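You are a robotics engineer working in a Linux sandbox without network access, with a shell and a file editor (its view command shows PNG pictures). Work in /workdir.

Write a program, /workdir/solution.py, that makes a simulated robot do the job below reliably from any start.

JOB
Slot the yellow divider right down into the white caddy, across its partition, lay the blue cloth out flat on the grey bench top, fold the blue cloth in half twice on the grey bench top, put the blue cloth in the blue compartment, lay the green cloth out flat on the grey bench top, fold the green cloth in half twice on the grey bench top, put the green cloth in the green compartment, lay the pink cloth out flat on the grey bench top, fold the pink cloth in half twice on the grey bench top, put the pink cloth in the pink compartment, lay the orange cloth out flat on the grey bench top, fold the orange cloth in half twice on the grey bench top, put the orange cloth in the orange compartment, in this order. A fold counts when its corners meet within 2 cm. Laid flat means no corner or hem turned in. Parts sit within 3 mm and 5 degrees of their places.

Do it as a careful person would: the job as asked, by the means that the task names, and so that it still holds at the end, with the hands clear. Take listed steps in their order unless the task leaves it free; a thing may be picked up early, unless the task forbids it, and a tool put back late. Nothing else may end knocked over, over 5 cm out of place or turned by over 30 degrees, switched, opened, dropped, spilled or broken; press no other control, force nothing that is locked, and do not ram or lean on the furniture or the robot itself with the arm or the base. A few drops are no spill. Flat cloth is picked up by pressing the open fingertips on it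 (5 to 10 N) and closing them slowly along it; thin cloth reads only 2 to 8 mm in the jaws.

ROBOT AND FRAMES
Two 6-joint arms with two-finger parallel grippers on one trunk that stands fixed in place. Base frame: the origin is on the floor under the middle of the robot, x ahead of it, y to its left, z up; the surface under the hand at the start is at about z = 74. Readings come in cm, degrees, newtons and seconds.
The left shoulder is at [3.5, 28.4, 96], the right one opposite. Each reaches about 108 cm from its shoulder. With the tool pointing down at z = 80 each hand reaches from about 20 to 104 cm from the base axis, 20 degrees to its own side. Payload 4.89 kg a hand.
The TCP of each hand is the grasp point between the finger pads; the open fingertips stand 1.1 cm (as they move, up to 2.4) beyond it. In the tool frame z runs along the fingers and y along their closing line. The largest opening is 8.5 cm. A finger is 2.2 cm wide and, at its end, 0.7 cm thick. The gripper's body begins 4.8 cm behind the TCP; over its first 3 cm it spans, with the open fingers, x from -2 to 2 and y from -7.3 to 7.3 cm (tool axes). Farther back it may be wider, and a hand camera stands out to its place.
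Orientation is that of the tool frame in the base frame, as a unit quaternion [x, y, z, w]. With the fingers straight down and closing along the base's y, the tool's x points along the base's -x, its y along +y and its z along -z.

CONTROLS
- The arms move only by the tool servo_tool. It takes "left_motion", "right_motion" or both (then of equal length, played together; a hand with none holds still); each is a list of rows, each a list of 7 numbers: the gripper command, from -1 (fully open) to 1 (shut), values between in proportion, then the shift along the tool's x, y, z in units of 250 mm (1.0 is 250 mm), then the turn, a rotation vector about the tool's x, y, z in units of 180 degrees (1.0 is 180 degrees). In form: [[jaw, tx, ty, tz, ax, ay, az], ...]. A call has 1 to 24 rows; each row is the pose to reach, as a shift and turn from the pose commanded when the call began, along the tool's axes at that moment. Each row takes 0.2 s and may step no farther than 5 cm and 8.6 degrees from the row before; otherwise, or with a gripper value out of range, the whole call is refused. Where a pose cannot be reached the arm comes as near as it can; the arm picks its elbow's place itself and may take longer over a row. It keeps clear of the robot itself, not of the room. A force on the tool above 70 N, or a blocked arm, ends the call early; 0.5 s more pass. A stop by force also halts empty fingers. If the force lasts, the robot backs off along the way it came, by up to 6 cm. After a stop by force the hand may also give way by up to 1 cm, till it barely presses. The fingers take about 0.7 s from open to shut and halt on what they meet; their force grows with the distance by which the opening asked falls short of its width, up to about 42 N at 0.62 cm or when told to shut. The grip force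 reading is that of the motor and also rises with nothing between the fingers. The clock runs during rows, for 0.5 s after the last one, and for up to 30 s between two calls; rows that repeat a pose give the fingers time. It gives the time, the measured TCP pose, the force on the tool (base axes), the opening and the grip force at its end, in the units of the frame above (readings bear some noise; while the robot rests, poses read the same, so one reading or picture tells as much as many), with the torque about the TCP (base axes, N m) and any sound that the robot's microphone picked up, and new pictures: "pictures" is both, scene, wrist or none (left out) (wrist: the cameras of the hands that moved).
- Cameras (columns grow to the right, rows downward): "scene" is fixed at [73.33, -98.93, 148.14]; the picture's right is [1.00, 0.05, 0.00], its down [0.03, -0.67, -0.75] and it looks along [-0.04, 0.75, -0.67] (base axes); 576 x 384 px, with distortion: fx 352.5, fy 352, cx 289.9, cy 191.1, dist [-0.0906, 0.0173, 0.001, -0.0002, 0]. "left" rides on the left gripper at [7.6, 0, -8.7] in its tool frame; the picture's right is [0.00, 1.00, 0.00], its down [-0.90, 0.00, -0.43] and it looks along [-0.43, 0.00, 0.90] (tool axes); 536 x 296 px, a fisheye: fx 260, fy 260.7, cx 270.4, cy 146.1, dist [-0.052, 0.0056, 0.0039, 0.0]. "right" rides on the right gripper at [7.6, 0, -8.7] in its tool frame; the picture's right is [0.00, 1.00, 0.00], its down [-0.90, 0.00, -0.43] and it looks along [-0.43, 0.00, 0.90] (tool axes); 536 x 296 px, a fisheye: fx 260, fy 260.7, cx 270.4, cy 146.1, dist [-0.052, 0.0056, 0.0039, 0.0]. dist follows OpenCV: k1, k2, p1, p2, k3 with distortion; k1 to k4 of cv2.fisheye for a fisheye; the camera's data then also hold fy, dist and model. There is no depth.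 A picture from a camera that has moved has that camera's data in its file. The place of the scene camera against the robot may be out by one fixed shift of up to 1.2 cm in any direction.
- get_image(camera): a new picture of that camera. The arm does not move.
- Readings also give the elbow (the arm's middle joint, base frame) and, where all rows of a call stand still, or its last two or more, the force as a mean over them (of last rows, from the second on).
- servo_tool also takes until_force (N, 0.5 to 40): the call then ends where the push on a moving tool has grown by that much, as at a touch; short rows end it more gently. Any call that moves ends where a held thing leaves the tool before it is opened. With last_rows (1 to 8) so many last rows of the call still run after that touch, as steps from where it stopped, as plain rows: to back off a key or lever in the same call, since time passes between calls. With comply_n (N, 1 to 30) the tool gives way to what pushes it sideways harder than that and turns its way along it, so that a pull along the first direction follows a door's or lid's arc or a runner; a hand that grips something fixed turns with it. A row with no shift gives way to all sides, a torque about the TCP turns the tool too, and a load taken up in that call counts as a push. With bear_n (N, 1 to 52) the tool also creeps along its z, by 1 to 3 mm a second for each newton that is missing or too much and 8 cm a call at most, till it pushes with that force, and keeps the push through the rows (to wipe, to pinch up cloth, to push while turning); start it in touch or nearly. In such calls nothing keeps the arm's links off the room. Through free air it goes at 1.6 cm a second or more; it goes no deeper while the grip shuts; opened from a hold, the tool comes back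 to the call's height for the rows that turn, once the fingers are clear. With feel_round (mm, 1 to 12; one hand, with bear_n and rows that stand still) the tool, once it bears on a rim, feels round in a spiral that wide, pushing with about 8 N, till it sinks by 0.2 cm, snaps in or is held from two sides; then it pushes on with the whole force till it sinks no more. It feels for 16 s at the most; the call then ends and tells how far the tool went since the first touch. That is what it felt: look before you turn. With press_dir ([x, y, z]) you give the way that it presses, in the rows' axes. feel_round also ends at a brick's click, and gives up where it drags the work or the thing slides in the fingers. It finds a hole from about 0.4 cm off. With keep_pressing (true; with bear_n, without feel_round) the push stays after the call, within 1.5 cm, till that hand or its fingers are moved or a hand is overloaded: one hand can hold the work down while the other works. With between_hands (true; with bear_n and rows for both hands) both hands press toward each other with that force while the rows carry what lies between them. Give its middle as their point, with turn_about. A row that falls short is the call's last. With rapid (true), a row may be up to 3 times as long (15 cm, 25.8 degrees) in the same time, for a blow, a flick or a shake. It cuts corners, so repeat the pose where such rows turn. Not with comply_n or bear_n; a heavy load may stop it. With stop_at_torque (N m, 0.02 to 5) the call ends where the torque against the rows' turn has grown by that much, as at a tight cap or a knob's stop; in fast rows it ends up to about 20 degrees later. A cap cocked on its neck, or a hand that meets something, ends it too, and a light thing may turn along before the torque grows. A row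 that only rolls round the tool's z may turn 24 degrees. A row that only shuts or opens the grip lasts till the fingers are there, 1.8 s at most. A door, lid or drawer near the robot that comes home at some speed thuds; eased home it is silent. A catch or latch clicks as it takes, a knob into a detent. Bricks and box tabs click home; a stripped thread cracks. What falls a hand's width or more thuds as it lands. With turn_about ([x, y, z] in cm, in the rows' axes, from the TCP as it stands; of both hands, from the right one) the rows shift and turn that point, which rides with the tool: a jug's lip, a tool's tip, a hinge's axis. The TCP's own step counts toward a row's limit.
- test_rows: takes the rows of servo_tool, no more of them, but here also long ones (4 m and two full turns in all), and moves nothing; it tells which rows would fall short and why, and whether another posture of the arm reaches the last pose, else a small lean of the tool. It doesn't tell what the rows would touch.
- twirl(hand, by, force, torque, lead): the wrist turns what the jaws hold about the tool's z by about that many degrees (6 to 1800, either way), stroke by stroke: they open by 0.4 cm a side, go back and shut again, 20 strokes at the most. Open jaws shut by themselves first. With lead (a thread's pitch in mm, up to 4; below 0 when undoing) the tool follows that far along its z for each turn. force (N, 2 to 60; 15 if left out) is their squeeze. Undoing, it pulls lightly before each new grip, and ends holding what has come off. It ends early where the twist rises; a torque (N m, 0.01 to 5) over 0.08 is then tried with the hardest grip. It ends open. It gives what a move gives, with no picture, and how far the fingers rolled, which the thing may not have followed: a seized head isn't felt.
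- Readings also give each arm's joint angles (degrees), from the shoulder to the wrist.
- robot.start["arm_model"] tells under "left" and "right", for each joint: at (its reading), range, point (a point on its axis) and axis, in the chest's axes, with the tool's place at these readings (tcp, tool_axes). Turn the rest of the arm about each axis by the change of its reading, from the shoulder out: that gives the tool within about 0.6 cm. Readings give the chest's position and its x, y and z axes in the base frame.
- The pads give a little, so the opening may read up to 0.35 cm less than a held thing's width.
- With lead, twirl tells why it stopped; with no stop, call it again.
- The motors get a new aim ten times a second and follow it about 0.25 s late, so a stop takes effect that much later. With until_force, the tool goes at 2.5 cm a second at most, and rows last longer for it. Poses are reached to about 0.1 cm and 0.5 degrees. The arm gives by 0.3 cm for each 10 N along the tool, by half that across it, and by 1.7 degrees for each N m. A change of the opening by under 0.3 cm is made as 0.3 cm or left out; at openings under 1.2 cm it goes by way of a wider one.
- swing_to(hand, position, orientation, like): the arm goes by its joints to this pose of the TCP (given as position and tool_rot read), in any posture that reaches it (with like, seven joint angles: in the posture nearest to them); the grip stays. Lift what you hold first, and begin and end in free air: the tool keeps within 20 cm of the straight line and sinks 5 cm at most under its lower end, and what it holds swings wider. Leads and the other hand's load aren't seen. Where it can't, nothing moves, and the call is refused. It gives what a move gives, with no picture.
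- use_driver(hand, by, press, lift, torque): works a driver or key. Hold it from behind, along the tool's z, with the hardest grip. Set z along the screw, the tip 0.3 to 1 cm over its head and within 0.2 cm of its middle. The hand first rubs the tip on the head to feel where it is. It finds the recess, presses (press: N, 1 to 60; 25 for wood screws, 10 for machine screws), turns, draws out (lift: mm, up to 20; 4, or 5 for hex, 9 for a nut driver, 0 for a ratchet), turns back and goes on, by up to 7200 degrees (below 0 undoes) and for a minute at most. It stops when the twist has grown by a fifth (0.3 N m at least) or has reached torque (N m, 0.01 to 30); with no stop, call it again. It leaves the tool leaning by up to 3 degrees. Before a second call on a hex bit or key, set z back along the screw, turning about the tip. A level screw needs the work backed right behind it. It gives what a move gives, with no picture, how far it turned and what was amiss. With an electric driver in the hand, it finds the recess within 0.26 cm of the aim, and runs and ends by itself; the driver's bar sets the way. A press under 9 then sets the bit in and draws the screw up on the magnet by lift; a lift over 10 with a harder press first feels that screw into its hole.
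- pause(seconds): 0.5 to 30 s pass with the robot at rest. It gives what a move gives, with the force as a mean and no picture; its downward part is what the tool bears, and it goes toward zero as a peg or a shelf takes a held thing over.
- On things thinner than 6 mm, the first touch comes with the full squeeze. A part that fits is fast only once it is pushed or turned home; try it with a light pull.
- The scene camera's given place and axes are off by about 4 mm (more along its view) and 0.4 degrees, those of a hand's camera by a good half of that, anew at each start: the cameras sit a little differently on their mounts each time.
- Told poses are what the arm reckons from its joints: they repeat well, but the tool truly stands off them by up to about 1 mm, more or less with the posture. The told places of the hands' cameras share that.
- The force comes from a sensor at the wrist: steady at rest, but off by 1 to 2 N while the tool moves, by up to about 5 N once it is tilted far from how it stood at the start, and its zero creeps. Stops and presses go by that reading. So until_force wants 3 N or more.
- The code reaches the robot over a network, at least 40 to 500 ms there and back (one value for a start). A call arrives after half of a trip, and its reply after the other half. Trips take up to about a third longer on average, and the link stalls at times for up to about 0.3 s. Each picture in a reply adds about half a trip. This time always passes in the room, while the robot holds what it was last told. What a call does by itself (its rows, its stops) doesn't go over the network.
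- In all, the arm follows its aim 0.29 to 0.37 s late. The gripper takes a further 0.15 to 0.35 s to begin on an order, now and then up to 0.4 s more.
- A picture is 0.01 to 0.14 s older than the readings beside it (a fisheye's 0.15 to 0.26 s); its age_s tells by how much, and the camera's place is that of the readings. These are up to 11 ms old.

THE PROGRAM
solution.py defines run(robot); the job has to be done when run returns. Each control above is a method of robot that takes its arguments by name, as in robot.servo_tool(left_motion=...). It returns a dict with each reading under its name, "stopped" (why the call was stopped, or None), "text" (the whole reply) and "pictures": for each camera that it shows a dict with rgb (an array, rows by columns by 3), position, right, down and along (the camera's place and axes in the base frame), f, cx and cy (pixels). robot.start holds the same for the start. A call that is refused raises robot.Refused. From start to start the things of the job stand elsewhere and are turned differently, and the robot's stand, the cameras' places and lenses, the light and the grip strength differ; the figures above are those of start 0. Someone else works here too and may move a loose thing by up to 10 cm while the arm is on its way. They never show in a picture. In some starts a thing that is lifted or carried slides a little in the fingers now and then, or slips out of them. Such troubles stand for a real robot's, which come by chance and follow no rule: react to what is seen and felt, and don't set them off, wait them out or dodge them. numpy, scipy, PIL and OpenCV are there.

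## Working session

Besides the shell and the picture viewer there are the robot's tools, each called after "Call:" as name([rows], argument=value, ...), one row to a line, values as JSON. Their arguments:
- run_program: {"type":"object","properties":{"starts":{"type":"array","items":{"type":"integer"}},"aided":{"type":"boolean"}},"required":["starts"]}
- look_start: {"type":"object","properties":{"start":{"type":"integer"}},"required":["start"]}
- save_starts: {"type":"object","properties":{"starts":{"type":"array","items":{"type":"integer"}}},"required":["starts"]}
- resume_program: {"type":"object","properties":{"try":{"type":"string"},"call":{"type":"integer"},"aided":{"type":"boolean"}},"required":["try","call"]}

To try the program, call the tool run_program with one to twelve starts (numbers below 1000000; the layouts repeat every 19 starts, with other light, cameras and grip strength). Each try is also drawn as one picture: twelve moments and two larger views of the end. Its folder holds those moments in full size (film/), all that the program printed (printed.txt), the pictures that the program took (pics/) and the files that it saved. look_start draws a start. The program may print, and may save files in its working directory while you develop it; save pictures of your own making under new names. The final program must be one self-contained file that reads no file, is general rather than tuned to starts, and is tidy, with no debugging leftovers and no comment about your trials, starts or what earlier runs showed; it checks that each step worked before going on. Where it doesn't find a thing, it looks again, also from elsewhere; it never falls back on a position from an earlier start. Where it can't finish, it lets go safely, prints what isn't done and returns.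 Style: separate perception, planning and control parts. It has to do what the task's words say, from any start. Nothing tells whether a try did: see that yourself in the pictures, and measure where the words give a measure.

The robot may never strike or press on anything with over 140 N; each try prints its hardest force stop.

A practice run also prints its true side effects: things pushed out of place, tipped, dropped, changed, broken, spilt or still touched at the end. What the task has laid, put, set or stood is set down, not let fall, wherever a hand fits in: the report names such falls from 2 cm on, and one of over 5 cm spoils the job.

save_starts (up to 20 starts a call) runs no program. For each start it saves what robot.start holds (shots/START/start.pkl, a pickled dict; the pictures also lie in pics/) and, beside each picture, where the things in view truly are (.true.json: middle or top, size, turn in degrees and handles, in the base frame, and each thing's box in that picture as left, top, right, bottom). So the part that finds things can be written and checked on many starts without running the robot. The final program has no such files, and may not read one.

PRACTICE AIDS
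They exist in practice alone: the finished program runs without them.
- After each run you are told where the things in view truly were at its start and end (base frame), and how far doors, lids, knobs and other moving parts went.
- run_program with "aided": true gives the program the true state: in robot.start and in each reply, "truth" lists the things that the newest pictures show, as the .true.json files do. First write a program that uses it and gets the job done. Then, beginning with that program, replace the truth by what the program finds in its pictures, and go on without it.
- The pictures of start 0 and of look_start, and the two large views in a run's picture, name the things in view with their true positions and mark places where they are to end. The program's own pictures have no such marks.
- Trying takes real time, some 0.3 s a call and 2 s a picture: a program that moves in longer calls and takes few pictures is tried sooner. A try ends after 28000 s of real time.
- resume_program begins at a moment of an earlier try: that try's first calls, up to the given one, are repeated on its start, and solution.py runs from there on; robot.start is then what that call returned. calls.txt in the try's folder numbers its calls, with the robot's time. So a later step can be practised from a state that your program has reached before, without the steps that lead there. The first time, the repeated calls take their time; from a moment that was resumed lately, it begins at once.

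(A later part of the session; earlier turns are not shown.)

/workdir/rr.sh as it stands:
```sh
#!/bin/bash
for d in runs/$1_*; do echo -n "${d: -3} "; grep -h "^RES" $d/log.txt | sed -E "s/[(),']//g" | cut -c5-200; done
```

Call:
run_program(starts=[209,229,211,212,213,215,216,218,220,222,226,227], aided=true)

```text
start 209: the program ran to its end; ended at 232 s after 102 calls; force stops 0; side effects: none; picture: runs/044_start209/film.png
truly, at the start (base frame, cm): yellow divider middle [64.0, -21.0, 77.2], turned -90.0 degrees; blue cloth middle [54.8, 20.2, 75.8], its own corners [[59.8, 21.9, 74.1], [52.1, 24.3, 74.1], [45.1, 11.2, 74.3], [65.0, 14.9, 74.1]], 36% lying open; grey bench top top [70.0, -12.7, 74.0], turned -90.0 degrees; blue compartment top [55.6, -33.6, 74.4], turned -90.0 degrees; green cloth middle [74.4, 30.7, 75.7], its own corners [[78.0, 31.1, 74.1], [74.8, 24.8, 74.1], [80.7, 28.3, 77.3], [77.4, 41.4, 74.1]], 24% lying open; green compartment top [55.6, -50.4, 74.4], turned -90.0 degrees; pink cloth middle [86.8, 13.5, 75.4], its own corners [[82.6, 21.9, 74.1], [83.2, 12.2, 74.1], [92.4, 2.2, 74.1], [97.4, 11.3, 74.5]], 29% lying open; pink compartment top [72.4, -33.6, 74.4], turned -90.0 degrees; orange cloth middle [86.2, -12.5, 75.5], its own corners [[84.2, -3.5, 74.1], [90.4, -11.4, 74.1], [91.0, -22.7, 74.5], [74.4, -9.6, 74.1]], 38% lying open; orange compartment top [72.4, -50.4, 74.4], turned -90.0 degrees; white cloth caddy middle [64.0, -42.0, 76.0], turned -90.0 degrees; divider stand middle [64.0, -21.0, 75.1], turned -90.0 degrees
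truly, at the end (base frame, cm): yellow divider middle [64.0, -21.0, 77.2], turned -90.0 degrees; blue cloth middle [54.1, -33.4, 75.2], its own corners [[48.1, -28.4, 74.5], [48.6, -27.0, 75.1], [48.7, -26.6, 74.8], [48.5, -28.1, 74.5]], 25% lying open; grey bench top top [70.0, -12.7, 74.0], turned -90.0 degrees; blue compartment top [55.6, -33.6, 74.4], turned -90.0 degrees; green cloth middle [74.4, 30.7, 75.7], its own corners [[78.0, 31.1, 74.1], [74.8, 24.8, 74.1], [80.7, 28.3, 77.3], [77.4, 41.4, 74.1]], 24% lying open; green compartment top [55.6, -50.4, 74.4], turned -90.0 degrees; pink cloth middle [86.8, 13.5, 75.3], its own corners [[82.6, 21.9, 74.1], [83.2, 12.2, 74.1], [92.4, 2.2, 74.1], [97.4, 11.3, 74.5]], 29% lying open; pink compartment top [72.4, -33.6, 74.4], turned -90.0 degrees; orange cloth middle [86.2, -12.5, 75.5], its own corners [[84.2, -3.5, 74.1], [90.4, -11.4, 74.1], [91.0, -22.7, 74.5], [74.4, -9.6, 74.1]], 38% lying open; orange compartment top [72.4, -50.4, 74.4], turned -90.0 degrees; white cloth caddy middle [64.0, -42.0, 76.0], turned -90.0 degrees; divider stand middle [64.0, -21.0, 75.1], turned -90.0 degrees

start 229: the program ran to its end; ended at 138 s after 51 calls; force stops 0; side effects: none; picture: runs/044_start229/film.png
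truly, at the start (base frame, cm): yellow divider middle [64.0, -16.0, 77.2], turned -90.0 degrees; blue cloth middle [54.8, 25.2, 75.8], its own corners [[59.8, 26.9, 74.1], [52.1, 29.3, 74.1], [45.1, 16.2, 74.3], [65.0, 19.9, 74.1]], 36% lying open; grey bench top top [70.0, -7.7, 74.0], turned -90.0 degrees; blue compartment top [55.6, -28.6, 74.4], turned -90.0 degrees; green cloth middle [74.2, 36.4, 75.7], its own corners [[77.2, 35.9, 74.1], [71.4, 27.7, 76.2], [79.7, 33.1, 78.0], [76.8, 47.6, 74.1]], 25% lying open; green compartment top [55.6, -45.4, 74.4], turned -90.0 degrees; pink cloth middle [90.0, 17.8, 75.4], its own corners [[85.2, 23.8, 74.1], [84.4, 16.0, 74.1], [97.6, 8.1, 74.1], [98.3, 11.3, 74.2]], 26% lying open; pink compartment top [72.4, -28.6, 74.4], turned -90.0 degrees; orange cloth middle [86.2, -7.5, 75.5], its own corners [[84.2, 1.5, 74.1], [90.4, -6.4, 74.1], [91.0, -17.7, 74.5], [74.4, -4.6, 74.1]], 38% lying open; orange compartment top [72.4, -45.4, 74.4], turned -90.0 degrees; divider stand middle [64.0, -16.0, 75.1], turned -90.0 degrees; white cloth caddy middle [64.0, -37.0, 76.0], turned -90.0 degrees
truly, at the end (base frame, cm): yellow divider middle [64.0, -16.0, 77.2], turned -90.0 degrees; blue cloth middle [53.2, 7.5, 74.2], its own corners [[40.3, 1.9, 73.1], [65.5, 1.6, 74.8], [65.7, 1.6, 75.0], [40.8, 2.2, 75.5]], 51% lying open; grey bench top top [70.0, -7.7, 74.0], turned -90.0 degrees; blue compartment top [55.6, -28.6, 74.4], turned -90.0 degrees; green cloth middle [74.2, 36.4, 75.7], its own corners [[77.2, 35.9, 74.1], [71.4, 27.7, 76.2], [79.7, 33.1, 78.0], [76.8, 47.6, 74.1]], 25% lying open; green compartment top [55.6, -45.4, 74.4], turned -90.0 degrees; pink cloth middle [90.0, 17.8, 75.4], its own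 corners [[85.2, 23.8, 74.1], [84.4, 16.0, 74.1], [97.6, 8.1, 74.1], [98.3, 11.3, 74.2]], 26% lying open; pink compartment top [72.4, -28.6, 74.4], turned -90.0 degrees; orange cloth middle [86.2, -7.5, 75.5], its own corners [[84.2, 1.5, 74.1], [90.4, -6.4, 74.1], [91.0, -17.7, 74.5], [74.4, -4.6, 74.1]], 38% lying open; orange compartment top [72.4, -45.4, 74.4], turned -90.0 degrees; divider stand middle [64.0, -16.0, 75.1], turned -90.0 degrees

start 211: the program ran to its end; ended at 211 s after 100 calls; force stops 0; side effects: none; picture: runs/044_start211/film.png
truly, at the start (base frame, cm): yellow divider middle [59.0, -21.0, 77.2], turned -90.0 degrees; blue cloth middle [49.8, 20.2, 75.8], its own corners [[54.8, 21.9, 74.1], [47.1, 24.3, 74.1], [40.1, 11.2, 74.3], [60.0, 14.9, 74.1]], 36% lying open; grey bench top top [65.0, -12.7, 74.0], turned -90.0 degrees; blue compartment top [50.6, -33.6, 74.4], turned -90.0 degrees; green cloth middle [69.5, 30.8, 75.8], its own corners [[71.9, 30.5, 74.1], [69.9, 24.2, 74.3], [74.8, 31.1, 78.0], [73.6, 40.7, 74.1]], 22% lying open; green compartment top [50.6, -50.4, 74.4], turned -90.0 degrees; pink cloth middle [82.7, 11.2, 75.4], its own corners [[78.9, 18.0, 74.1], [79.5, 10.2, 74.1], [89.2, -0.3, 74.1], [80.2, 9.1, 75.0]], 22% lying open; pink compartment top [67.4, -33.6, 74.4], turned -90.0 degrees; orange cloth middle [81.2, -12.5, 75.5], its own corners [[79.2, -3.5, 74.1], [85.4, -11.4, 74.1], [86.0, -22.7, 74.5], [69.4, -9.6, 74.1]], 38% lying open; orange compartment top [67.4, -50.4, 74.4], turned -90.0 degrees; divider stand middle [59.0, -21.0, 75.1], turned -90.0 degrees; white cloth caddy middle [59.0, -42.0, 76.0], turned -90.0 degrees
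truly, at the end (base frame, cm): yellow divider middle [59.0, -21.0, 77.2], turned -90.0 degrees; blue cloth middle [48.4, -33.6, 75.5], its own corners [[42.7, -28.5, 74.7], [42.7, -28.4, 75.6], [42.9, -27.6, 75.1], [42.7, -28.9, 75.2]], 22% lying open; grey bench top top [65.0, -12.7, 74.0], turned -90.0 degrees; blue compartment top [50.6, -33.6, 74.4], turned -90.0 degrees; green cloth middle [69.5, 30.8, 75.8], its own corners [[71.9, 30.5, 74.1], [69.9, 24.2, 74.3], [74.8, 31.1, 78.0], [73.6, 40.7, 74.1]], 22% lying open; green compartment top [50.6, -50.4, 74.4], turned -90.0 degrees; pink cloth middle [82.7, 11.2, 75.4], its own corners [[78.9, 18.0, 74.1], [79.5, 10.2, 74.1], [89.2, -0.3, 74.1], [80.3, 9.1, 75.0]], 22% lying open; pink compartment top [67.4, -33.6, 74.4], turned -90.0 degrees; orange cloth middle [81.2, -12.5, 75.5], its own corners [[79.2, -3.5, 74.1], [85.4, -11.4, 74.1], [86.0, -22.7, 74.5], [69.4, -9.6, 74.1]], 38% lying open; orange compartment top [67.4, -50.4, 74.4], turned -90.0 degrees; white cloth caddy middle [59.0, -42.0, 76.0], turned -90.0 degrees; divider stand middle [59.0, -21.0, 75.1], turned -90.0 degrees

start 212: the program ran to its end; ended at 180 s after 129 calls; force stops 0; side effects: none; picture: runs/044_start212/film.png
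truly, at the start (base frame, cm): yellow divider middle [49.0, -21.0, 77.2], turned -90.0 degrees; blue cloth middle [39.7, 20.2, 75.8], its own corners [[44.8, 21.9, 74.1], [37.1, 24.3, 74.1], [30.1, 11.2, 74.3], [50.0, 14.9, 74.1]], 36% lying open; grey bench top top [55.0, -12.7, 74.0], turned -90.0 degrees; blue compartment top [40.6, -33.6, 74.4], turned -90.0 degrees; green cloth middle [60.5, 28.4, 75.6], its own corners [[64.4, 20.8, 74.1], [68.2, 32.6, 75.7], [51.0, 37.6, 74.1], [49.9, 19.9, 76.7]], 46% lying open; green compartment top [40.6, -50.4, 74.4], turned -90.0 degrees; pink cloth middle [67.0, 11.4, 75.5], its own corners [[63.3, 19.5, 74.1], [63.6, 12.1, 74.1], [72.3, -0.1, 74.1], [75.3, 4.7, 74.8]], 24% lying open; pink compartment top [57.4, -33.6, 74.4], turned -90.0 degrees; orange cloth middle [71.2, -12.5, 75.5], its own corners [[69.2, -3.4, 74.1], [75.4, -11.4, 74.1], [76.0, -22.7, 74.5], [59.4, -9.6, 74.1]], 38% lying open; orange compartment top [57.4, -50.4, 74.4], turned -90.0 degrees; white cloth caddy middle [49.0, -42.0, 76.0], turned -90.0 degrees; divider stand middle [49.0, -21.0, 75.1], turned -90.0 degrees
truly, at the end (base frame, cm): yellow divider middle [49.0, -21.0, 77.2], turned -90.0 degrees; blue cloth middle [45.0, 0.4, 74.4], its own corners [[51.4, -6.1, 74.4], [49.6, -5.5, 74.1], [49.4, -5.7, 74.2], [51.5, -6.5, 74.1]], 28% lying open; grey bench top top [55.0, -12.7, 74.0], turned -90.0 degrees; blue compartment top [40.6, -33.6, 74.4], turned -90.0 degrees; green cloth middle [60.5, 28.4, 75.6], its own corners [[64.4, 20.8, 74.1], [68.2, 32.6, 75.7], [51.0, 37.6, 74.1], [49.9, 19.9, 76.8]], 46% lying open; green compartment top [40.6, -50.4, 74.4], turned -90.0 degrees; pink cloth middle [67.0, 11.3, 75.4],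 its own corners [[63.3, 19.5, 74.1], [63.6, 12.1, 74.1], [72.2, -0.1, 74.1], [74.8, 3.8, 74.8]], 24% lying open; pink compartment top [57.4, -33.6, 74.4], turned -90.0 degrees; orange cloth middle [71.2, -12.5, 75.5], its own corners [[69.2, -3.3, 74.1], [75.4, -11.4, 74.1], [76.0, -22.7, 74.5], [59.4, -9.6, 74.1]], 38% lying open; orange compartment top [57.4, -50.4, 74.4], turned -90.0 degrees; divider stand middle [49.0, -21.0, 75.1], turned -90.0 degrees; white cloth caddy middle [49.0, -42.0, 76.0], turned -90.0 degrees

start 213: the program ran to its end; ended at 152 s after 171 calls; force stops 0; side effects: none; picture: runs/044_start213/film.png
truly, at the start (base frame, cm): yellow divider middle [54.0, -21.0, 77.2], turned -90.0 degrees; blue cloth middle [44.7, 20.2, 75.8], its own corners [[49.8, 21.9, 74.1], [42.1, 24.3, 74.1], [35.1, 11.2, 74.3], [55.0, 14.9, 74.1]], 36% lying open; grey bench top top [60.0, -12.7, 74.0], turned -90.0 degrees; blue compartment top [45.6, -33.6, 74.4], turned -90.0 degrees; green cloth middle [64.0, 30.7, 75.8], its own corners [[67.1, 31.2, 74.1], [64.9, 24.2, 74.1], [69.5, 27.5, 77.5], [69.0, 39.3, 74.1]], 23% lying open; green compartment top [45.6, -50.4, 74.4], turned -90.0 degrees; pink cloth middle [78.2, 12.8, 75.4], its own corners [[73.9, 19.5, 74.1], [71.7, 11.4, 74.1], [84.6, 2.1, 74.1], [87.1, 7.4, 74.5]], 29% lying open; pink compartment top [62.4, -33.6, 74.4], turned -90.0 degrees; orange cloth middle [76.2, -12.5, 75.5], its own corners [[74.2, -3.4, 74.1], [80.4, -11.4, 74.1], [81.0, -22.7, 74.5], [64.4, -9.6, 74.1]], 38% lying open; orange compartment top [62.4, -50.4, 74.4], turned -90.0 degrees; white cloth caddy middle [54.0, -42.0, 76.0], turned -90.0 degrees; divider stand middle [54.0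, -21.0, 75.1], turned -90.0 degrees
truly, at the end (base frame, cm): yellow divider middle [54.0, -21.0, 77.2], turned -90.0 degrees; blue cloth middle [50.2, 4.3, 74.5], its own corners [[54.3, 10.2, 74.1], [57.9, 10.0, 74.3], [58.3, 10.2, 74.1], [54.1, 10.4, 74.2]], 28% lying open; grey bench top top [60.0, -12.7, 74.0], turned -90.0 degrees; blue compartment top [45.6, -33.6, 74.4], turned -90.0 degrees; green cloth middle [64.0, 30.7, 75.8], its own corners [[67.1, 31.2, 74.1], [64.9, 24.2, 74.1], [69.5, 27.5, 77.5], [69.0, 39.3, 74.1]], 23% lying open; green compartment top [45.6, -50.4, 74.4], turned -90.0 degrees; pink cloth middle [78.3, 12.8, 75.3], its own corners [[73.9, 19.5, 74.1], [71.7, 11.5, 74.1], [84.6, 2.1, 74.1], [87.2, 7.4, 74.5]], 29% lying open; pink compartment top [62.4, -33.6, 74.4], turned -90.0 degrees; orange cloth middle [76.2, -12.5, 75.5], its own corners [[74.2, -3.4, 74.1], [80.4, -11.4, 74.1], [81.0, -22.7, 74.5], [64.4, -9.6, 74.1]], 38% lying open; orange compartment top [62.4, -50.4, 74.4], turned -90.0 degrees; divider stand middle [54.0, -21.0, 75.1], turned -90.0 degrees

start 215: the program ran to its end; ended at 150 s after 57 calls; force stops 0; side effects: cloth blue is still touched; picture: runs/044_start215/film.png
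truly, at the start (base frame, cm): yellow divider middle [64.0, -11.0, 77.2], turned -90.0 degrees; blue cloth middle [54.8, 30.2, 75.8], its own corners [[59.8, 31.9, 74.1], [52.1, 34.3, 74.1], [45.1, 21.2, 74.3], [65.0, 24.9, 74.1]], 36% lying open; grey bench top top [70.0, -2.7, 74.0], turned -90.0 degrees; blue compartment top [55.6, -23.6, 74.4], turned -90.0 degrees; green cloth middle [74.6, 41.8, 75.8], its own corners [[77.4, 41.0, 74.1], [74.8, 34.7, 75.9], [80.1, 39.5, 77.0], [76.5, 53.4, 74.1]], 23% lying open; green compartment top [55.6, -40.4, 74.4], turned -90.0 degrees; pink cloth middle [87.3, 23.2, 75.5], its own corners [[83.5, 29.7, 74.1], [82.3, 21.4, 74.1], [92.1, 11.0, 74.1], [97.1, 23.5, 74.5]], 30% lying open; pink compartment top [72.4, -23.6, 74.4], turned -90.0 degrees; orange cloth middle [86.2, -2.5, 75.5], its own corners [[84.2, 6.5, 74.1], [90.4, -1.4, 74.1], [91.0, -12.7, 74.5], [74.4, 0.4, 74.1]], 38% lying open; orange compartment top [72.4, -40.4, 74.4], turned -90.0 degrees; divider stand middle [64.0, -11.0, 75.1], turned -90.0 degrees; white cloth caddy middle [64.0, -32.0, 76.0], turned -90.0 degrees
truly, at the end (base frame, cm): yellow divider middle [64.0, -11.0, 77.2], turned -90.0 degrees; blue cloth middle [58.9, 10.0, 74.2], its own corners [[47.4, 23.5, 74.1], [48.0, -0.1, 74.3], [70.8, -3.6, 74.1], [72.1, 20.3, 75.6]], 95% lying open; grey bench top top [70.0, -2.7, 74.0], turned -90.0 degrees; blue compartment top [55.6, -23.6, 74.4], turned -90.0 degrees; green cloth middle [74.6, 41.8, 75.8], its own corners [[77.4, 41.0, 74.1], [74.8, 34.7, 75.9], [80.1, 39.5, 77.0], [76.5, 53.4, 74.1]], 23% lying open; green compartment top [55.6, -40.4, 74.4], turned -90.0 degrees; pink cloth middle [87.3, 23.2, 75.5], its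 own corners [[83.5, 29.7, 74.1], [82.3, 21.4, 74.1], [92.1, 11.0, 74.1], [97.1, 23.5, 74.5]], 30% lying open; pink compartment top [72.4, -23.6, 74.4], turned -90.0 degrees; orange cloth middle [86.2, -2.5, 75.5], its own corners [[84.2, 6.6, 74.1], [90.4, -1.4, 74.1], [91.0, -12.7, 74.5], [74.4, 0.4, 74.1]], 38% lying open; orange compartment top [72.4, -40.4, 74.4], turned -90.0 degrees; divider stand middle [64.0, -11.0, 75.1], turned -90.0 degrees; white cloth caddy middle [64.0, -32.0, 76.0], turned -90.0 degrees

start 216: the program ran to its end; ended at 204 s after 91 calls; force stops 0; side effects: none; picture: runs/044_start216/film.png
truly, at the start (base frame, cm): yellow divider middle [69.0, -21.0, 77.2], turned -90.0 degrees; blue cloth middle [59.8, 20.2, 75.8], its own corners [[64.8, 21.9, 74.1], [57.1, 24.3, 74.1], [50.1, 11.2, 74.3], [70.0, 14.9, 74.1]], 36% lying open; grey bench top top [75.0, -12.7, 74.0], turned -90.0 degrees; blue compartment top [60.6, -33.6, 74.4], turned -90.0 degrees; green cloth middle [78.9, 31.6, 75.9], its own corners [[82.5, 31.7, 74.1], [79.4, 25.6, 77.6], [84.2, 27.3, 76.5], [82.5, 41.9, 74.1]], 23% lying open; green compartment top [60.6, -50.4, 74.4], turned -90.0 degrees; pink cloth middle [89.5, 9.6, 75.3], its own corners [[85.5, 15.8, 74.3], [85.7, 7.3, 74.1], [94.9, -1.4, 74.1], [100.4, 7.4, 74.3]], 29% lying open; pink compartment top [77.4, -33.6, 74.4], turned -90.0 degrees; orange cloth middle [91.2, -12.5, 75.5], its own corners [[89.2, -3.5, 74.1], [95.4, -11.4, 74.1], [96.0, -22.7, 74.5], [79.4, -9.6, 74.1]], 38% lying open; orange compartment top [77.4, -50.4, 74.4], turned -90.0 degrees; white cloth caddy middle [69.0, -42.0, 76.0], turned -90.0 degrees; divider stand middle [69.0, -21.0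, 75.1], turned -90.0 degrees
truly, at the end (base frame, cm): yellow divider middle [69.0, -21.0, 77.2], turned -90.0 degrees; blue cloth middle [59.2, -34.9, 74.8], its own corners [[54.1, -27.9, 74.5], [53.8, -28.7, 75.4], [53.7, -28.1, 75.2], [54.0, -28.2, 74.7]], 26% lying open; grey bench top top [75.0, -12.7, 74.0], turned -90.0 degrees; blue compartment top [60.6, -33.6, 74.4], turned -90.0 degrees; green cloth middle [78.9, 31.6, 75.9], its own corners [[82.5, 31.7, 74.1], [79.4, 25.6, 77.6], [84.2, 27.3, 76.5], [82.5, 41.9, 74.1]], 23% lying open; green compartment top [60.6, -50.4, 74.4], turned -90.0 degrees; pink cloth middle [89.5, 9.6, 75.3], its own corners [[85.5, 15.8, 74.3], [85.7, 7.3, 74.1], [94.9, -1.4, 74.1], [100.4, 7.4, 74.3]], 30% lying open; pink compartment top [77.4, -33.6, 74.4], turned -90.0 degrees; orange cloth middle [91.2, -12.5, 75.5], its own corners [[89.2, -3.5, 74.1], [95.4, -11.4, 74.1], [96.0, -22.7, 74.5], [79.4, -9.6, 74.1]], 38% lying open; orange compartment top [77.4, -50.4, 74.4], turned -90.0 degrees; white cloth caddy middle [69.0, -42.0, 76.0], turned -90.0 degrees; divider stand middle [69.0, -21.0, 75.1], turned -90.0 degrees

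start 218: the program ran to its end; ended at 163 s after 123 calls; force stops 0; side effects: none; picture: runs/044_start218/film.png
truly, at the start (base frame, cm): yellow divider middle [54.0, -16.0, 77.2], turned -90.0 degrees; blue cloth middle [44.8, 25.2, 75.8], its own corners [[49.8, 26.9, 74.1], [42.1, 29.3, 74.1], [35.1, 16.2, 74.3], [55.0, 19.9, 74.1]], 36% lying open; grey bench top top [60.0, -7.7, 74.0], turned -90.0 degrees; blue compartment top [45.6, -28.6, 74.4], turned -90.0 degrees; green cloth middle [63.8, 36.5, 75.6], its own corners [[67.5, 36.3, 74.1], [65.3, 29.6, 74.3], [69.4, 35.0, 77.9], [67.6, 46.0, 74.1]], 23% lying open; green compartment top [45.6, -45.4, 74.4], turned -90.0 degrees; pink cloth middle [76.7, 16.8, 75.6], its own corners [[73.0, 23.8, 74.1], [71.7, 15.9, 74.1], [82.7, 5.8, 74.1], [85.5, 11.7, 75.4]], 24% lying open; pink compartment top [62.4, -28.6, 74.4], turned -90.0 degrees; orange cloth middle [76.2, -7.5, 75.5], its own corners [[74.2, 1.5, 74.1], [80.4, -6.4, 74.1], [81.0, -17.7, 74.5], [64.4, -4.6, 74.1]], 38% lying open; orange compartment top [62.4, -45.4, 74.4], turned -90.0 degrees; white cloth caddy middle [54.0, -37.0, 76.0], turned -90.0 degrees; divider stand middle [54.0, -16.0, 75.1], turned -90.0 degrees
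truly, at the end (base frame, cm): yellow divider middle [54.0, -16.0, 77.2], turned -90.0 degrees; blue cloth middle [50.3, 5.1, 74.5], its own corners [[56.4, -0.9, 75.0], [55.1, -1.2, 74.2], [55.5, -1.4, 74.3], [55.9, -1.8, 74.8]], 25% lying open; grey bench top top [60.0, -7.7, 74.0], turned -90.0 degrees; blue compartment top [45.6, -28.6, 74.4], turned -90.0 degrees; green cloth middle [63.8, 36.5, 75.6], its own corners [[67.5, 36.3, 74.1], [65.3, 29.6, 74.3], [69.4, 35.0, 77.9], [67.6, 46.0, 74.1]], 23% lying open; green compartment top [45.6, -45.4, 74.4], turned -90.0 degrees; pink cloth middle [76.7, 16.9, 75.5], its own corners [[73.0, 23.8, 74.1], [71.6, 16.0, 74.1], [82.7, 5.8, 74.1], [85.6, 11.7, 75.3]], 24% lying open; pink compartment top [62.4, -28.6, 74.4], turned -90.0 degrees; orange cloth middle [76.2, -7.5, 75.5], its own corners [[74.2, 1.5, 74.1], [80.4, -6.4, 74.1], [81.0, -17.7, 74.5], [64.4, -4.6, 74.1]], 38% lying open; orange compartment top [62.4, -45.4, 74.4], turned -90.0 degrees; divider stand middle [54.0, -16.0, 75.1], turned -90.0 degrees; white cloth caddy middle [54.0, -37.0, 76.0], turned -90.0 degrees

start 220: the program ran to its end; ended at 201 s after 91 calls; force stops 0; side effects: none; picture: runs/044_start220/film.png
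truly, at the start (base frame, cm): yellow divider middle [64.0, -26.0, 77.2], turned -90.0 degrees; blue cloth middle [54.7, 15.2, 75.8], its own corners [[59.8, 16.9, 74.1], [52.1, 19.4, 74.1], [45.1, 6.2, 74.3], [65.0, 9.9, 74.1]], 36% lying open; grey bench top top [70.0, -17.7, 74.0], turned -90.0 degrees; blue compartment top [55.6, -38.6, 74.4], turned -90.0 degrees; green cloth middle [74.5, 26.7, 75.8], its own corners [[77.3, 26.2, 74.1], [75.3, 19.3, 74.4], [79.8, 23.8, 78.0], [75.1, 38.8, 74.1]], 23% lying open; green compartment top [55.6, -55.4, 74.4], turned -90.0 degrees; pink cloth middle [85.3, 7.6, 75.2], its own corners [[81.3, 14.0, 74.1], [80.4, 6.9, 74.1], [90.2, -4.0, 74.1], [94.1, 2.7, 75.3]], 25% lying open; pink compartment top [72.4, -38.6, 74.4], turned -90.0 degrees; orange cloth middle [86.2, -17.5, 75.5], its own corners [[84.2, -8.4, 74.1], [90.4, -16.4, 74.1], [91.0, -27.7, 74.5], [74.4, -14.6, 74.1]], 38% lying open; orange compartment top [72.4, -55.4, 74.4], turned -90.0 degrees; divider stand middle [64.0, -26.0, 75.1], turned -90.0 degrees; white cloth caddy middle [64.0, -47.0, 76.0], turned -90.0 degrees
truly, at the end (base frame, cm): yellow divider middle [64.0, -26.0, 77.2], turned -90.0 degrees; blue cloth middle [53.9, -38.4, 75.0], its own corners [[48.3, -32.1, 74.5], [48.0, -32.6, 75.0], [48.1, -31.9, 74.7], [47.9, -33.4, 74.6]], 26% lying open; grey bench top top [70.0, -17.7, 74.0], turned -90.0 degrees; blue compartment top [55.6, -38.6, 74.4], turned -90.0 degrees; green cloth middle [74.5, 26.7, 75.8], its own corners [[77.3, 26.2, 74.1], [75.3, 19.3, 74.4], [79.8, 23.8, 78.0], [75.1, 38.8, 74.1]], 23% lying open; green compartment top [55.6, -55.4, 74.4], turned -90.0 degrees; pink cloth middle [85.3, 7.6, 75.2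], its own corners [[81.3, 14.0, 74.1], [80.2, 7.0, 74.1], [90.2, -4.0, 74.1], [93.9, 2.3, 75.5]], 25% lying open; pink compartment top [72.4, -38.6, 74.4], turned -90.0 degrees; orange cloth middle [86.2, -17.5, 75.5], its own corners [[84.2, -8.4, 74.1], [90.4, -16.4, 74.1], [91.0, -27.7, 74.5], [74.4, -14.6, 74.1]], 38% lying open; orange compartment top [72.4, -55.4, 74.4], turned -90.0 degrees; white cloth caddy middle [64.0, -47.0, 76.0], turned -90.0 degrees; divider stand middle [64.0, -26.0, 75.1], turned -90.0 degrees

start 222: the program ran to its end; ended at 221 s after 86 calls; force stops 0; side effects: none; picture: runs/044_start222/film.png
truly, at the start (base frame, cm): yellow divider middle [69.0, -16.0, 77.2], turned -90.0 degrees; blue cloth middle [59.7, 25.2, 75.8], its own corners [[64.8, 26.9, 74.1], [57.1, 29.4, 74.1], [50.1, 16.2, 74.3], [70.0, 19.9, 74.1]], 36% lying open; grey bench top top [75.0, -7.7, 74.0], turned -90.0 degrees; blue compartment top [60.6, -28.6, 74.4], turned -90.0 degrees; green cloth middle [78.7, 36.3, 75.7], its own corners [[82.2, 36.0, 74.1], [80.5, 29.7, 74.4], [83.6, 34.7, 79.4], [82.6, 47.0, 74.1]], 27% lying open; green compartment top [60.6, -45.4, 74.4], turned -90.0 degrees; pink cloth middle [92.3, 18.5, 75.3], its own corners [[86.2, 22.8, 74.3], [85.2, 16.6, 74.1], [100.9, 10.0, 74.1], [101.8, 12.9, 74.2]], 27% lying open; pink compartment top [77.4, -28.6, 74.4], turned -90.0 degrees; orange cloth middle [91.2, -7.5, 75.5], its own corners [[89.2, 1.6, 74.1], [95.4, -6.4, 74.1], [96.0, -17.7, 74.5], [79.4, -4.6, 74.1]], 38% lying open; orange compartment top [77.4, -45.4, 74.4], turned -90.0 degrees; white cloth caddy middle [69.0, -37.0, 76.0], turned -90.0 degrees; divider stand middle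 [69.0, -16.0, 75.1], turned -90.0 degrees
truly, at the end (base frame, cm): yellow divider middle [69.0, -16.0, 77.2], turned -90.0 degrees; blue cloth middle [59.4, -30.1, 74.8], its own corners [[53.8, -23.4, 75.7], [54.2, -24.1, 74.8], [54.2, -24.0, 74.9], [53.6, -23.8, 74.5]], 27% lying open; grey bench top top [75.0, -7.7, 74.0], turned -90.0 degrees; blue compartment top [60.6, -28.6, 74.4], turned -90.0 degrees; green cloth middle [78.7, 36.3, 75.7], its own corners [[82.2, 36.0, 74.1], [80.5, 29.7, 74.4], [83.6, 34.7, 79.4], [82.6, 47.0, 74.1]], 27% lying open; green compartment top [60.6, -45.4, 74.4], turned -90.0 degrees; pink cloth middle [92.3, 18.5, 75.3], its own corners [[86.2, 22.8, 74.3], [85.2, 16.6, 74.1], [100.9, 10.0, 74.1], [101.8, 12.9, 74.2]], 27% lying open; pink compartment top [77.4, -28.6, 74.4], turned -90.0 degrees; orange cloth middle [91.2, -7.5, 75.5], its own corners [[89.2, 1.6, 74.1], [95.4, -6.4, 74.1], [96.0, -17.7, 74.5], [79.4, -4.6, 74.1]], 38% lying open; orange compartment top [77.4, -45.4, 74.4], turned -90.0 degrees; white cloth caddy middle [69.0, -37.0, 76.0], turned -90.0 degrees; divider stand middle [69.0, -16.0, 75.1], turned -90.0 degrees

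start 226: the program ran to its end; ended at 201 s after 177 calls; force stops 0; side effects: none; picture: runs/044_start226/film.png
truly, at the start (base frame, cm): yellow divider middle [54.0, -26.0, 77.2], turned -90.0 degrees; blue cloth middle [44.8, 15.2, 75.8], its own corners [[49.8, 16.9, 74.1], [42.1, 19.3, 74.1], [35.1, 6.2, 74.3], [55.0, 9.9, 74.1]], 36% lying open; grey bench top top [60.0, -17.7, 74.0], turned -90.0 degrees; blue compartment top [45.6, -38.6, 74.4], turned -90.0 degrees; green cloth middle [70.9, 23.4, 75.6], its own corners [[75.9, 22.5, 74.1], [68.7, 16.3, 74.1], [75.5, 20.4, 76.1], [79.1, 30.3, 74.1]], 25% lying open; green compartment top [45.6, -55.4, 74.4], turned -90.0 degrees; pink cloth middle [74.9, 4.0, 75.2], its own corners [[70.5, 10.0, 74.2], [66.8, 4.4, 74.1], [80.3, -7.6, 74.3], [82.1, -4.0, 74.2]], 28% lying open; pink compartment top [62.4, -38.6, 74.4], turned -90.0 degrees; orange cloth middle [76.2, -17.5, 75.5], its own corners [[74.2, -8.5, 74.1], [80.4, -16.4, 74.1], [81.0, -27.7, 74.5], [64.4, -14.6, 74.1]], 38% lying open; orange compartment top [62.4, -55.4, 74.4], turned -90.0 degrees; white cloth caddy middle [54.0, -47.0, 76.0], turned -90.0 degrees; divider stand middle [54.0, -26.0, 75.1], turned -90.0 degrees
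truly, at the end (base frame, cm): yellow divider middle [54.0, -26.0, 77.2], turned -90.0 degrees; blue cloth middle [50.9, 0.8, 74.5], its own corners [[55.8, 5.1, 74.1], [58.8, 6.8, 74.9], [59.2, 6.7, 74.4], [55.4, 5.6, 74.2]], 30% lying open; grey bench top top [60.0, -17.7, 74.0], turned -90.0 degrees; blue compartment top [45.6, -38.6, 74.4], turned -90.0 degrees; green cloth middle [70.9, 23.4, 75.6], its own corners [[75.9, 22.4, 74.1], [68.7, 16.3, 74.1], [75.5, 20.6, 76.3], [79.1, 30.3, 74.1]], 25% lying open; green compartment top [45.6, -55.4, 74.4], turned -90.0 degrees; pink cloth middle [74.9, 4.0, 75.1], its own corners [[70.5, 10.0, 74.2], [66.8, 4.5, 74.1], [80.3, -7.6, 74.3], [82.1, -4.0, 74.2]], 28% lying open; pink compartment top [62.4, -38.6, 74.4], turned -90.0 degrees; orange cloth middle [76.2, -17.5, 75.5], its own corners [[74.2, -8.5, 74.1], [80.4, -16.4, 74.1], [81.0, -27.7, 74.5], [64.4, -14.6, 74.1]], 38% lying open; orange compartment top [62.4, -55.4, 74.4], turned -90.0 degrees; divider stand middle [54.0, -26.0, 75.1], turned -90.0 degrees

start 227: the program ran to its end; ended at 212 s after 94 calls; force stops 0; side effects: none; picture: runs/044_start227/film.png
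truly, at the start (base frame, cm): yellow divider middle [69.0, -31.0, 77.2], turned -90.0 degrees; blue cloth middle [59.8, 10.2, 75.8], its own corners [[64.8, 11.9, 74.1], [57.1, 14.4, 74.1], [50.1, 1.2, 74.3], [70.0, 4.9, 74.1]], 36% lying open; grey bench top top [75.0, -22.7, 74.0], turned -90.0 degrees; blue compartment top [60.6, -43.6, 74.4], turned -90.0 degrees; green cloth middle [78.9, 21.3, 75.7], its own corners [[82.6, 21.0, 74.1], [79.7, 14.3, 74.1], [84.7, 22.3, 79.0], [82.0, 32.5, 74.1]], 26% lying open; green compartment top [60.6, -60.4, 74.4], turned -90.0 degrees; pink cloth middle [90.8, 3.2, 75.5], its own corners [[84.7, 9.0, 74.5], [80.3, 3.9, 74.1], [98.4, -5.8, 74.1], [101.1, 4.2, 74.3]], 35% lying open; pink compartment top [77.4, -43.6, 74.4], turned -90.0 degrees; orange cloth middle [91.2, -22.5, 75.5], its own corners [[89.2, -13.4, 74.1], [95.4, -21.4, 74.1], [96.0, -32.7, 74.5], [79.5, -19.6, 74.1]], 38% lying open; orange compartment top [77.4, -60.4, 74.4], turned -90.0 degrees; divider stand middle [69.0, -31.0, 75.1], turned -90.0 degrees; white cloth caddy middle [69.0, -52.0, 76.0], turned -90.0 degrees
truly, at the end (base frame, cm): yellow divider middle [69.0, -31.0, 77.2], turned -90.0 degrees; blue cloth middle [59.5, -45.1, 74.8], its own corners [[54.2, -38.6, 75.4], [54.5, -38.6, 74.5], [54.2, -38.3, 74.6], [53.9, -38.4, 74.9]], 26% lying open; grey bench top top [75.0, -22.7, 74.0], turned -90.0 degrees; blue compartment top [60.6, -43.6, 74.4], turned -90.0 degrees; green cloth middle [78.9, 21.3, 75.7], its own corners [[82.6, 21.0, 74.1], [79.7, 14.3, 74.1], [84.7, 22.3, 79.0], [82.0, 32.5, 74.1]], 26% lying open; green compartment top [60.6, -60.4, 74.4], turned -90.0 degrees; pink cloth middle [90.8, 3.2, 75.4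], its own corners [[84.7, 9.0, 74.6], [80.1, 4.4, 74.1], [98.4, -5.8, 74.1], [101.1, 4.2, 74.3]], 35% lying open; pink compartment top [77.4, -43.6, 74.4], turned -90.0 degrees; orange cloth middle [91.2, -22.5, 75.5], its own corners [[89.2, -13.4, 74.1], [95.4, -21.4, 74.1], [96.0, -32.7, 74.5], [79.5, -19.6, 74.1]], 38% lying open; orange compartment top [77.4, -60.4, 74.4], turned -90.0 degrees; white cloth caddy middle [69.0, -52.0, 76.0], turned -90.0 degrees; divider stand middle [69.0, -31.0, 75.1], turned -90.0 degrees
```

```bash
cd /workdir; ./rr.sh 044
```

```text
209 1.8 edge -0.1 60 0 left
  slid 63 [-1.6 -0.2 1.1] [-1.4 0.3 0.9] [23.9 -0.0 0.1] [23.3 0.3 1.4]
  shut 68 0.23 [-1.5 -0.2 1.7] [-1.3 0.2 1.4]
FLIP 75 M 1.1 1.2 [0.5 0.8 -0.3][-0.2 0.1 0.0] z[1.0 0.7 0.3 0.1] E-0.3 top 1.9
  slid 88 [-2.0 -0.1 0.3] [-1.7 0.2 0.7] [-1.1 0.0 -0.1] [-0.8 0.0 0.1]
  shut 93 0.41 [-2.2 -0.8 3.1] [-2.0 -1.0 3.2] [-1.7 -0.7 1.6] [-1.5 -0.9 1.5]
END 102 46 55 0.41 M 1.9 1.9 [0.5 0.6 0.4][1.4 1.8 0.3] z[1.1 0.8 0.5 0.5] 2.6 E0.2 [-1.5 0.1]
211 2.4 edge 0.03 50 0 left
  slid 53 [-2.2 0.7 -1.0] [-2.0 1.0 -0.9] [23.1 -0.0 0.1] [22.4 -0.1 0.5]
  shut 58 0.27 [-2.4 0.9 2.0] [-2.1 1.3 1.5]
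FLIP 65 M 1.1 1.2 [0.1 0.7 -0.4][0.0 0.4 0.2] z[0.7 0.6 0.2 0.1] E-0.2 top 2.0
  slid 85 [-2.6 -0.4 0.0] [-1.9 -0.1 0.4] [-1.8 0.0 -0.5] [-1.4 -0.2 0.0]
  shut 91 0.41 [-2.3 -1.2 3.2] [-1.5 -1.5 3.6] [-1.5 -0.3 2.2] [-1.2 -0.8 2.6]
END 100 46 65 0.41 M 1.3 1.3 [0.0 0.2 0.0][0.1 0.9 -0.4] z[1.6 1.1 1.2 0.7] 5.4 E1.6 [-2.3 -0.1]
212 1.8 edge -0.11 48 20 right
  slid 65 [-1.6 -0.2 0.2] [-2.0 0.0 -0.5] [23.5 0.0 0.8] [23.3 -0.4 0.9]
  shut 70 0.29 [-1.1 0.1 2.4] [-1.5 0.6 1.9]
FLIP 77 M 2.2 2.2 [1.8 1.9 -0.2][0.6 1.0 0.2] z[0.4 0.1 0.2 0.1] E0.1 top 1.3
de_out     raise Trouble"the arms cannot work at the benchs edge" <run_path>.Trouble: the arms cannot work at the benchs edge 
213 2.1 edge -0.08 48 10 left
  slid 55 [-1.9 -0.0 0.1] [-2.0 0.3 0.0] [23.5 -0.0 0.1] [22.7 -0.2 0.2]
  shut 60 0.24 [-2.1 0.9 1.6] [-2.1 1.3 1.1]
FLIP 67 M 4.2 4.2 [3.6 4.0 -0.2][-0.2 0.0 0.2] z[0.3 0.1 0.2 0.1] E0.7 top 2.0
de_out     raise Trouble"the arms cannot work at the benchs edge" <run_path>.Trouble: the arms cannot work at the benchs edge 
215   File "solution.py" line 1821 in lay_flat     raise Trouble"it would not lie flat" <run_path>.Trouble: it would not lie flat 
216 1.8 edge -0.1 60 0 left
  slid 56 [-1.9 0.3 1.1] [-1.7 0.1 0.9] [23.8 -0.0 0.1] [23.0 -0.2 0.3]
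  shut 61 0.23 [-1.7 -0.1 1.6] [-1.5 0.1 1.4]
FLIP 68 M 0.8 1.1 [-0.1 0.3 -0.4][0.1 0.4 0.1] z[1.2 0.9 0.2 0.1] E-0.4 top 1.7
  slid 76 [-2.5 -0.5 0.3] [-2.0 -0.3 0.7] [-2.0 0.0 -0.6] [-1.8 -0.2 -0.1]
  shut 82 0.4 [-2.2 -0.4 2.3] [-1.9 -0.5 2.3] [-1.8 0.1 1.7] [-1.6 -0.2 1.9]
END 91 56 55 0.4 M 0.9 1.2 [-0.3 -0.4 -0.1][-0.8 -0.2 -0.3] z[1.4 1.2 0.7 0.5] 1.9 E0.5 [-1.3 -1.4]
218 2.1 edge 0.07 48 10 right
  slid 59 [-1.6 -0.4 0.2] [-2.1 0.1 -1.0] [23.2 0.0 1.0] [23.6 -0.2 1.2]
  shut 64 0.24 [-0.8 0.1 1.9] [-1.4 0.8 1.4]
FLIP 71 M 1.3 1.6 [1.3 0.8 0.4][-0.3 0.6 0.2] z[1.0 0.8 0.3 0.2] E-0.3 top 2.0
de_out     raise Trouble"the arms cannot work at the benchs edge" <run_path>.Trouble: the arms cannot work at the benchs edge 
220 2.4 edge 0.13 60 0 left
  slid 52 [-2.1 -0.1 0.7] [-1.6 0.4 0.6] [23.9 -0.0 0.1] [23.1 -0.2 0.4]
  shut 57 0.28 [-1.9 0.1 1.9] [-1.4 0.5 1.5]
FLIP 64 M 1.3 1.3 [0.1 0.7 -0.6][0.0 0.4 0.2] z[0.7 0.2 0.2 0.1] E-0.3 top 2.1
  slid 76 [-2.4 -0.4 0.1] [-1.7 -0.1 0.6] [-1.6 0.0 -0.4] [-1.0 -0.2 0.2]
  shut 82 0.39 [-2.5 -1.2 3.2] [-1.9 -1.7 3.4] [-1.4 -0.5 2.1] [-1.1 -1.3 2.5]
END 91 46 55 0.39 M 1.5 1.5 [-0.3 -0.2 -0.4][-0.5 0.2 -1.3] z[1.0 0.7 0.6 0.5] 2.4 E0.2 [-1.8 0.3]
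222 1.8 edge 0.0 60 0 right
  slid 52 [-0.4 0.2 1.9] [-1.7 -0.5 -0.2] [23.8 0.0 1.0] [23.9 -0.1 1.2]
  shut 57 0.23 [-0.7 -0.5 1.7] [-1.4 -0.3 1.5]
FLIP 64 M 1.2 1.7 [1.1 1.0 0.1][0.4 0.5 0.0] z[1.3 0.1 0.3 0.1] E-0.2 top 1.8
  slid 72 [-1.6 -1.0 -0.6] [-1.8 -1.0 0.6] [-1.2 0.0 -0.3] [-1.2 0.0 -0.2]
  shut 77 0.36 [-0.9 -1.1 0.6] [-2.0 -1.2 2.1] [-0.8 -0.2 0.8] [-1.1 -0.2 1.0]
END 86 56 55 0.36 M 0.8 1.3 [-0.4 -0.6 0.0][0.7 0.3 0.1] z[1.7 0.5 0.9 0.8] 2.1 E1.6 [-1.2 -1.7]
226 2.1 edge 0.0 48 10 left
  slid 61 [-2.1 -0.3 1.2] [-1.6 -0.0 1.0] [23.8 -0.0 0.2] [22.9 0.4 1.9]
  shut 66 0.22 [-2.0 -0.4 2.9] [-1.3 -0.3 2.5]
FLIP 73 M 4.0 4.0 [3.0 3.4 -0.4][1.7 1.6 0.5] z[0.9 0.4 0.2 0.1] E1.9 top 2.3
de_out     raise Trouble"the arms cannot work at the benchs edge" <run_path>.Trouble: the arms cannot work at the benchs edge 
227 2.4 edge 0.2 60 0 right
  slid 60 [-2.0 0.0 1.0] [-2.3 0.1 -1.2] [22.8 0.0 0.7] [23.0 -0.5 0.9]
  shut 65 0.23 [-1.9 -0.2 1.7] [-2.4 0.4 1.3]
FLIP 72 M 1.0 1.2 [0.9 0.9 0.4][0.4 0.4 0.5] z[0.7 0.4 0.1 0.1] E-0.4 top 1.5
  slid 80 [-1.9 -0.9 -0.1] [-1.9 -0.9 0.2] [-1.5 0.0 -0.4] [-1.9 -0.4 -0.4]
  shut 85 0.44 [-1.7 -1.0 2.1] [-1.7 -1.0 2.2] [-1.3 0.0 1.2] [-1.7 -0.4 1.7]
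END 94 56 55 0.4 M 0.6 0.9 [-0.3 -0.6 -0.3][0.0 0.2 0.3] z[1.4 0.9 0.6 0.5] 1.7 E0.6 [-1.3 -1.4]
229  "solution.py" line 1482 in choose     raise Trouble"the arms cannot get at it" <run_path>.Trouble: the arms cannot get at it 
```

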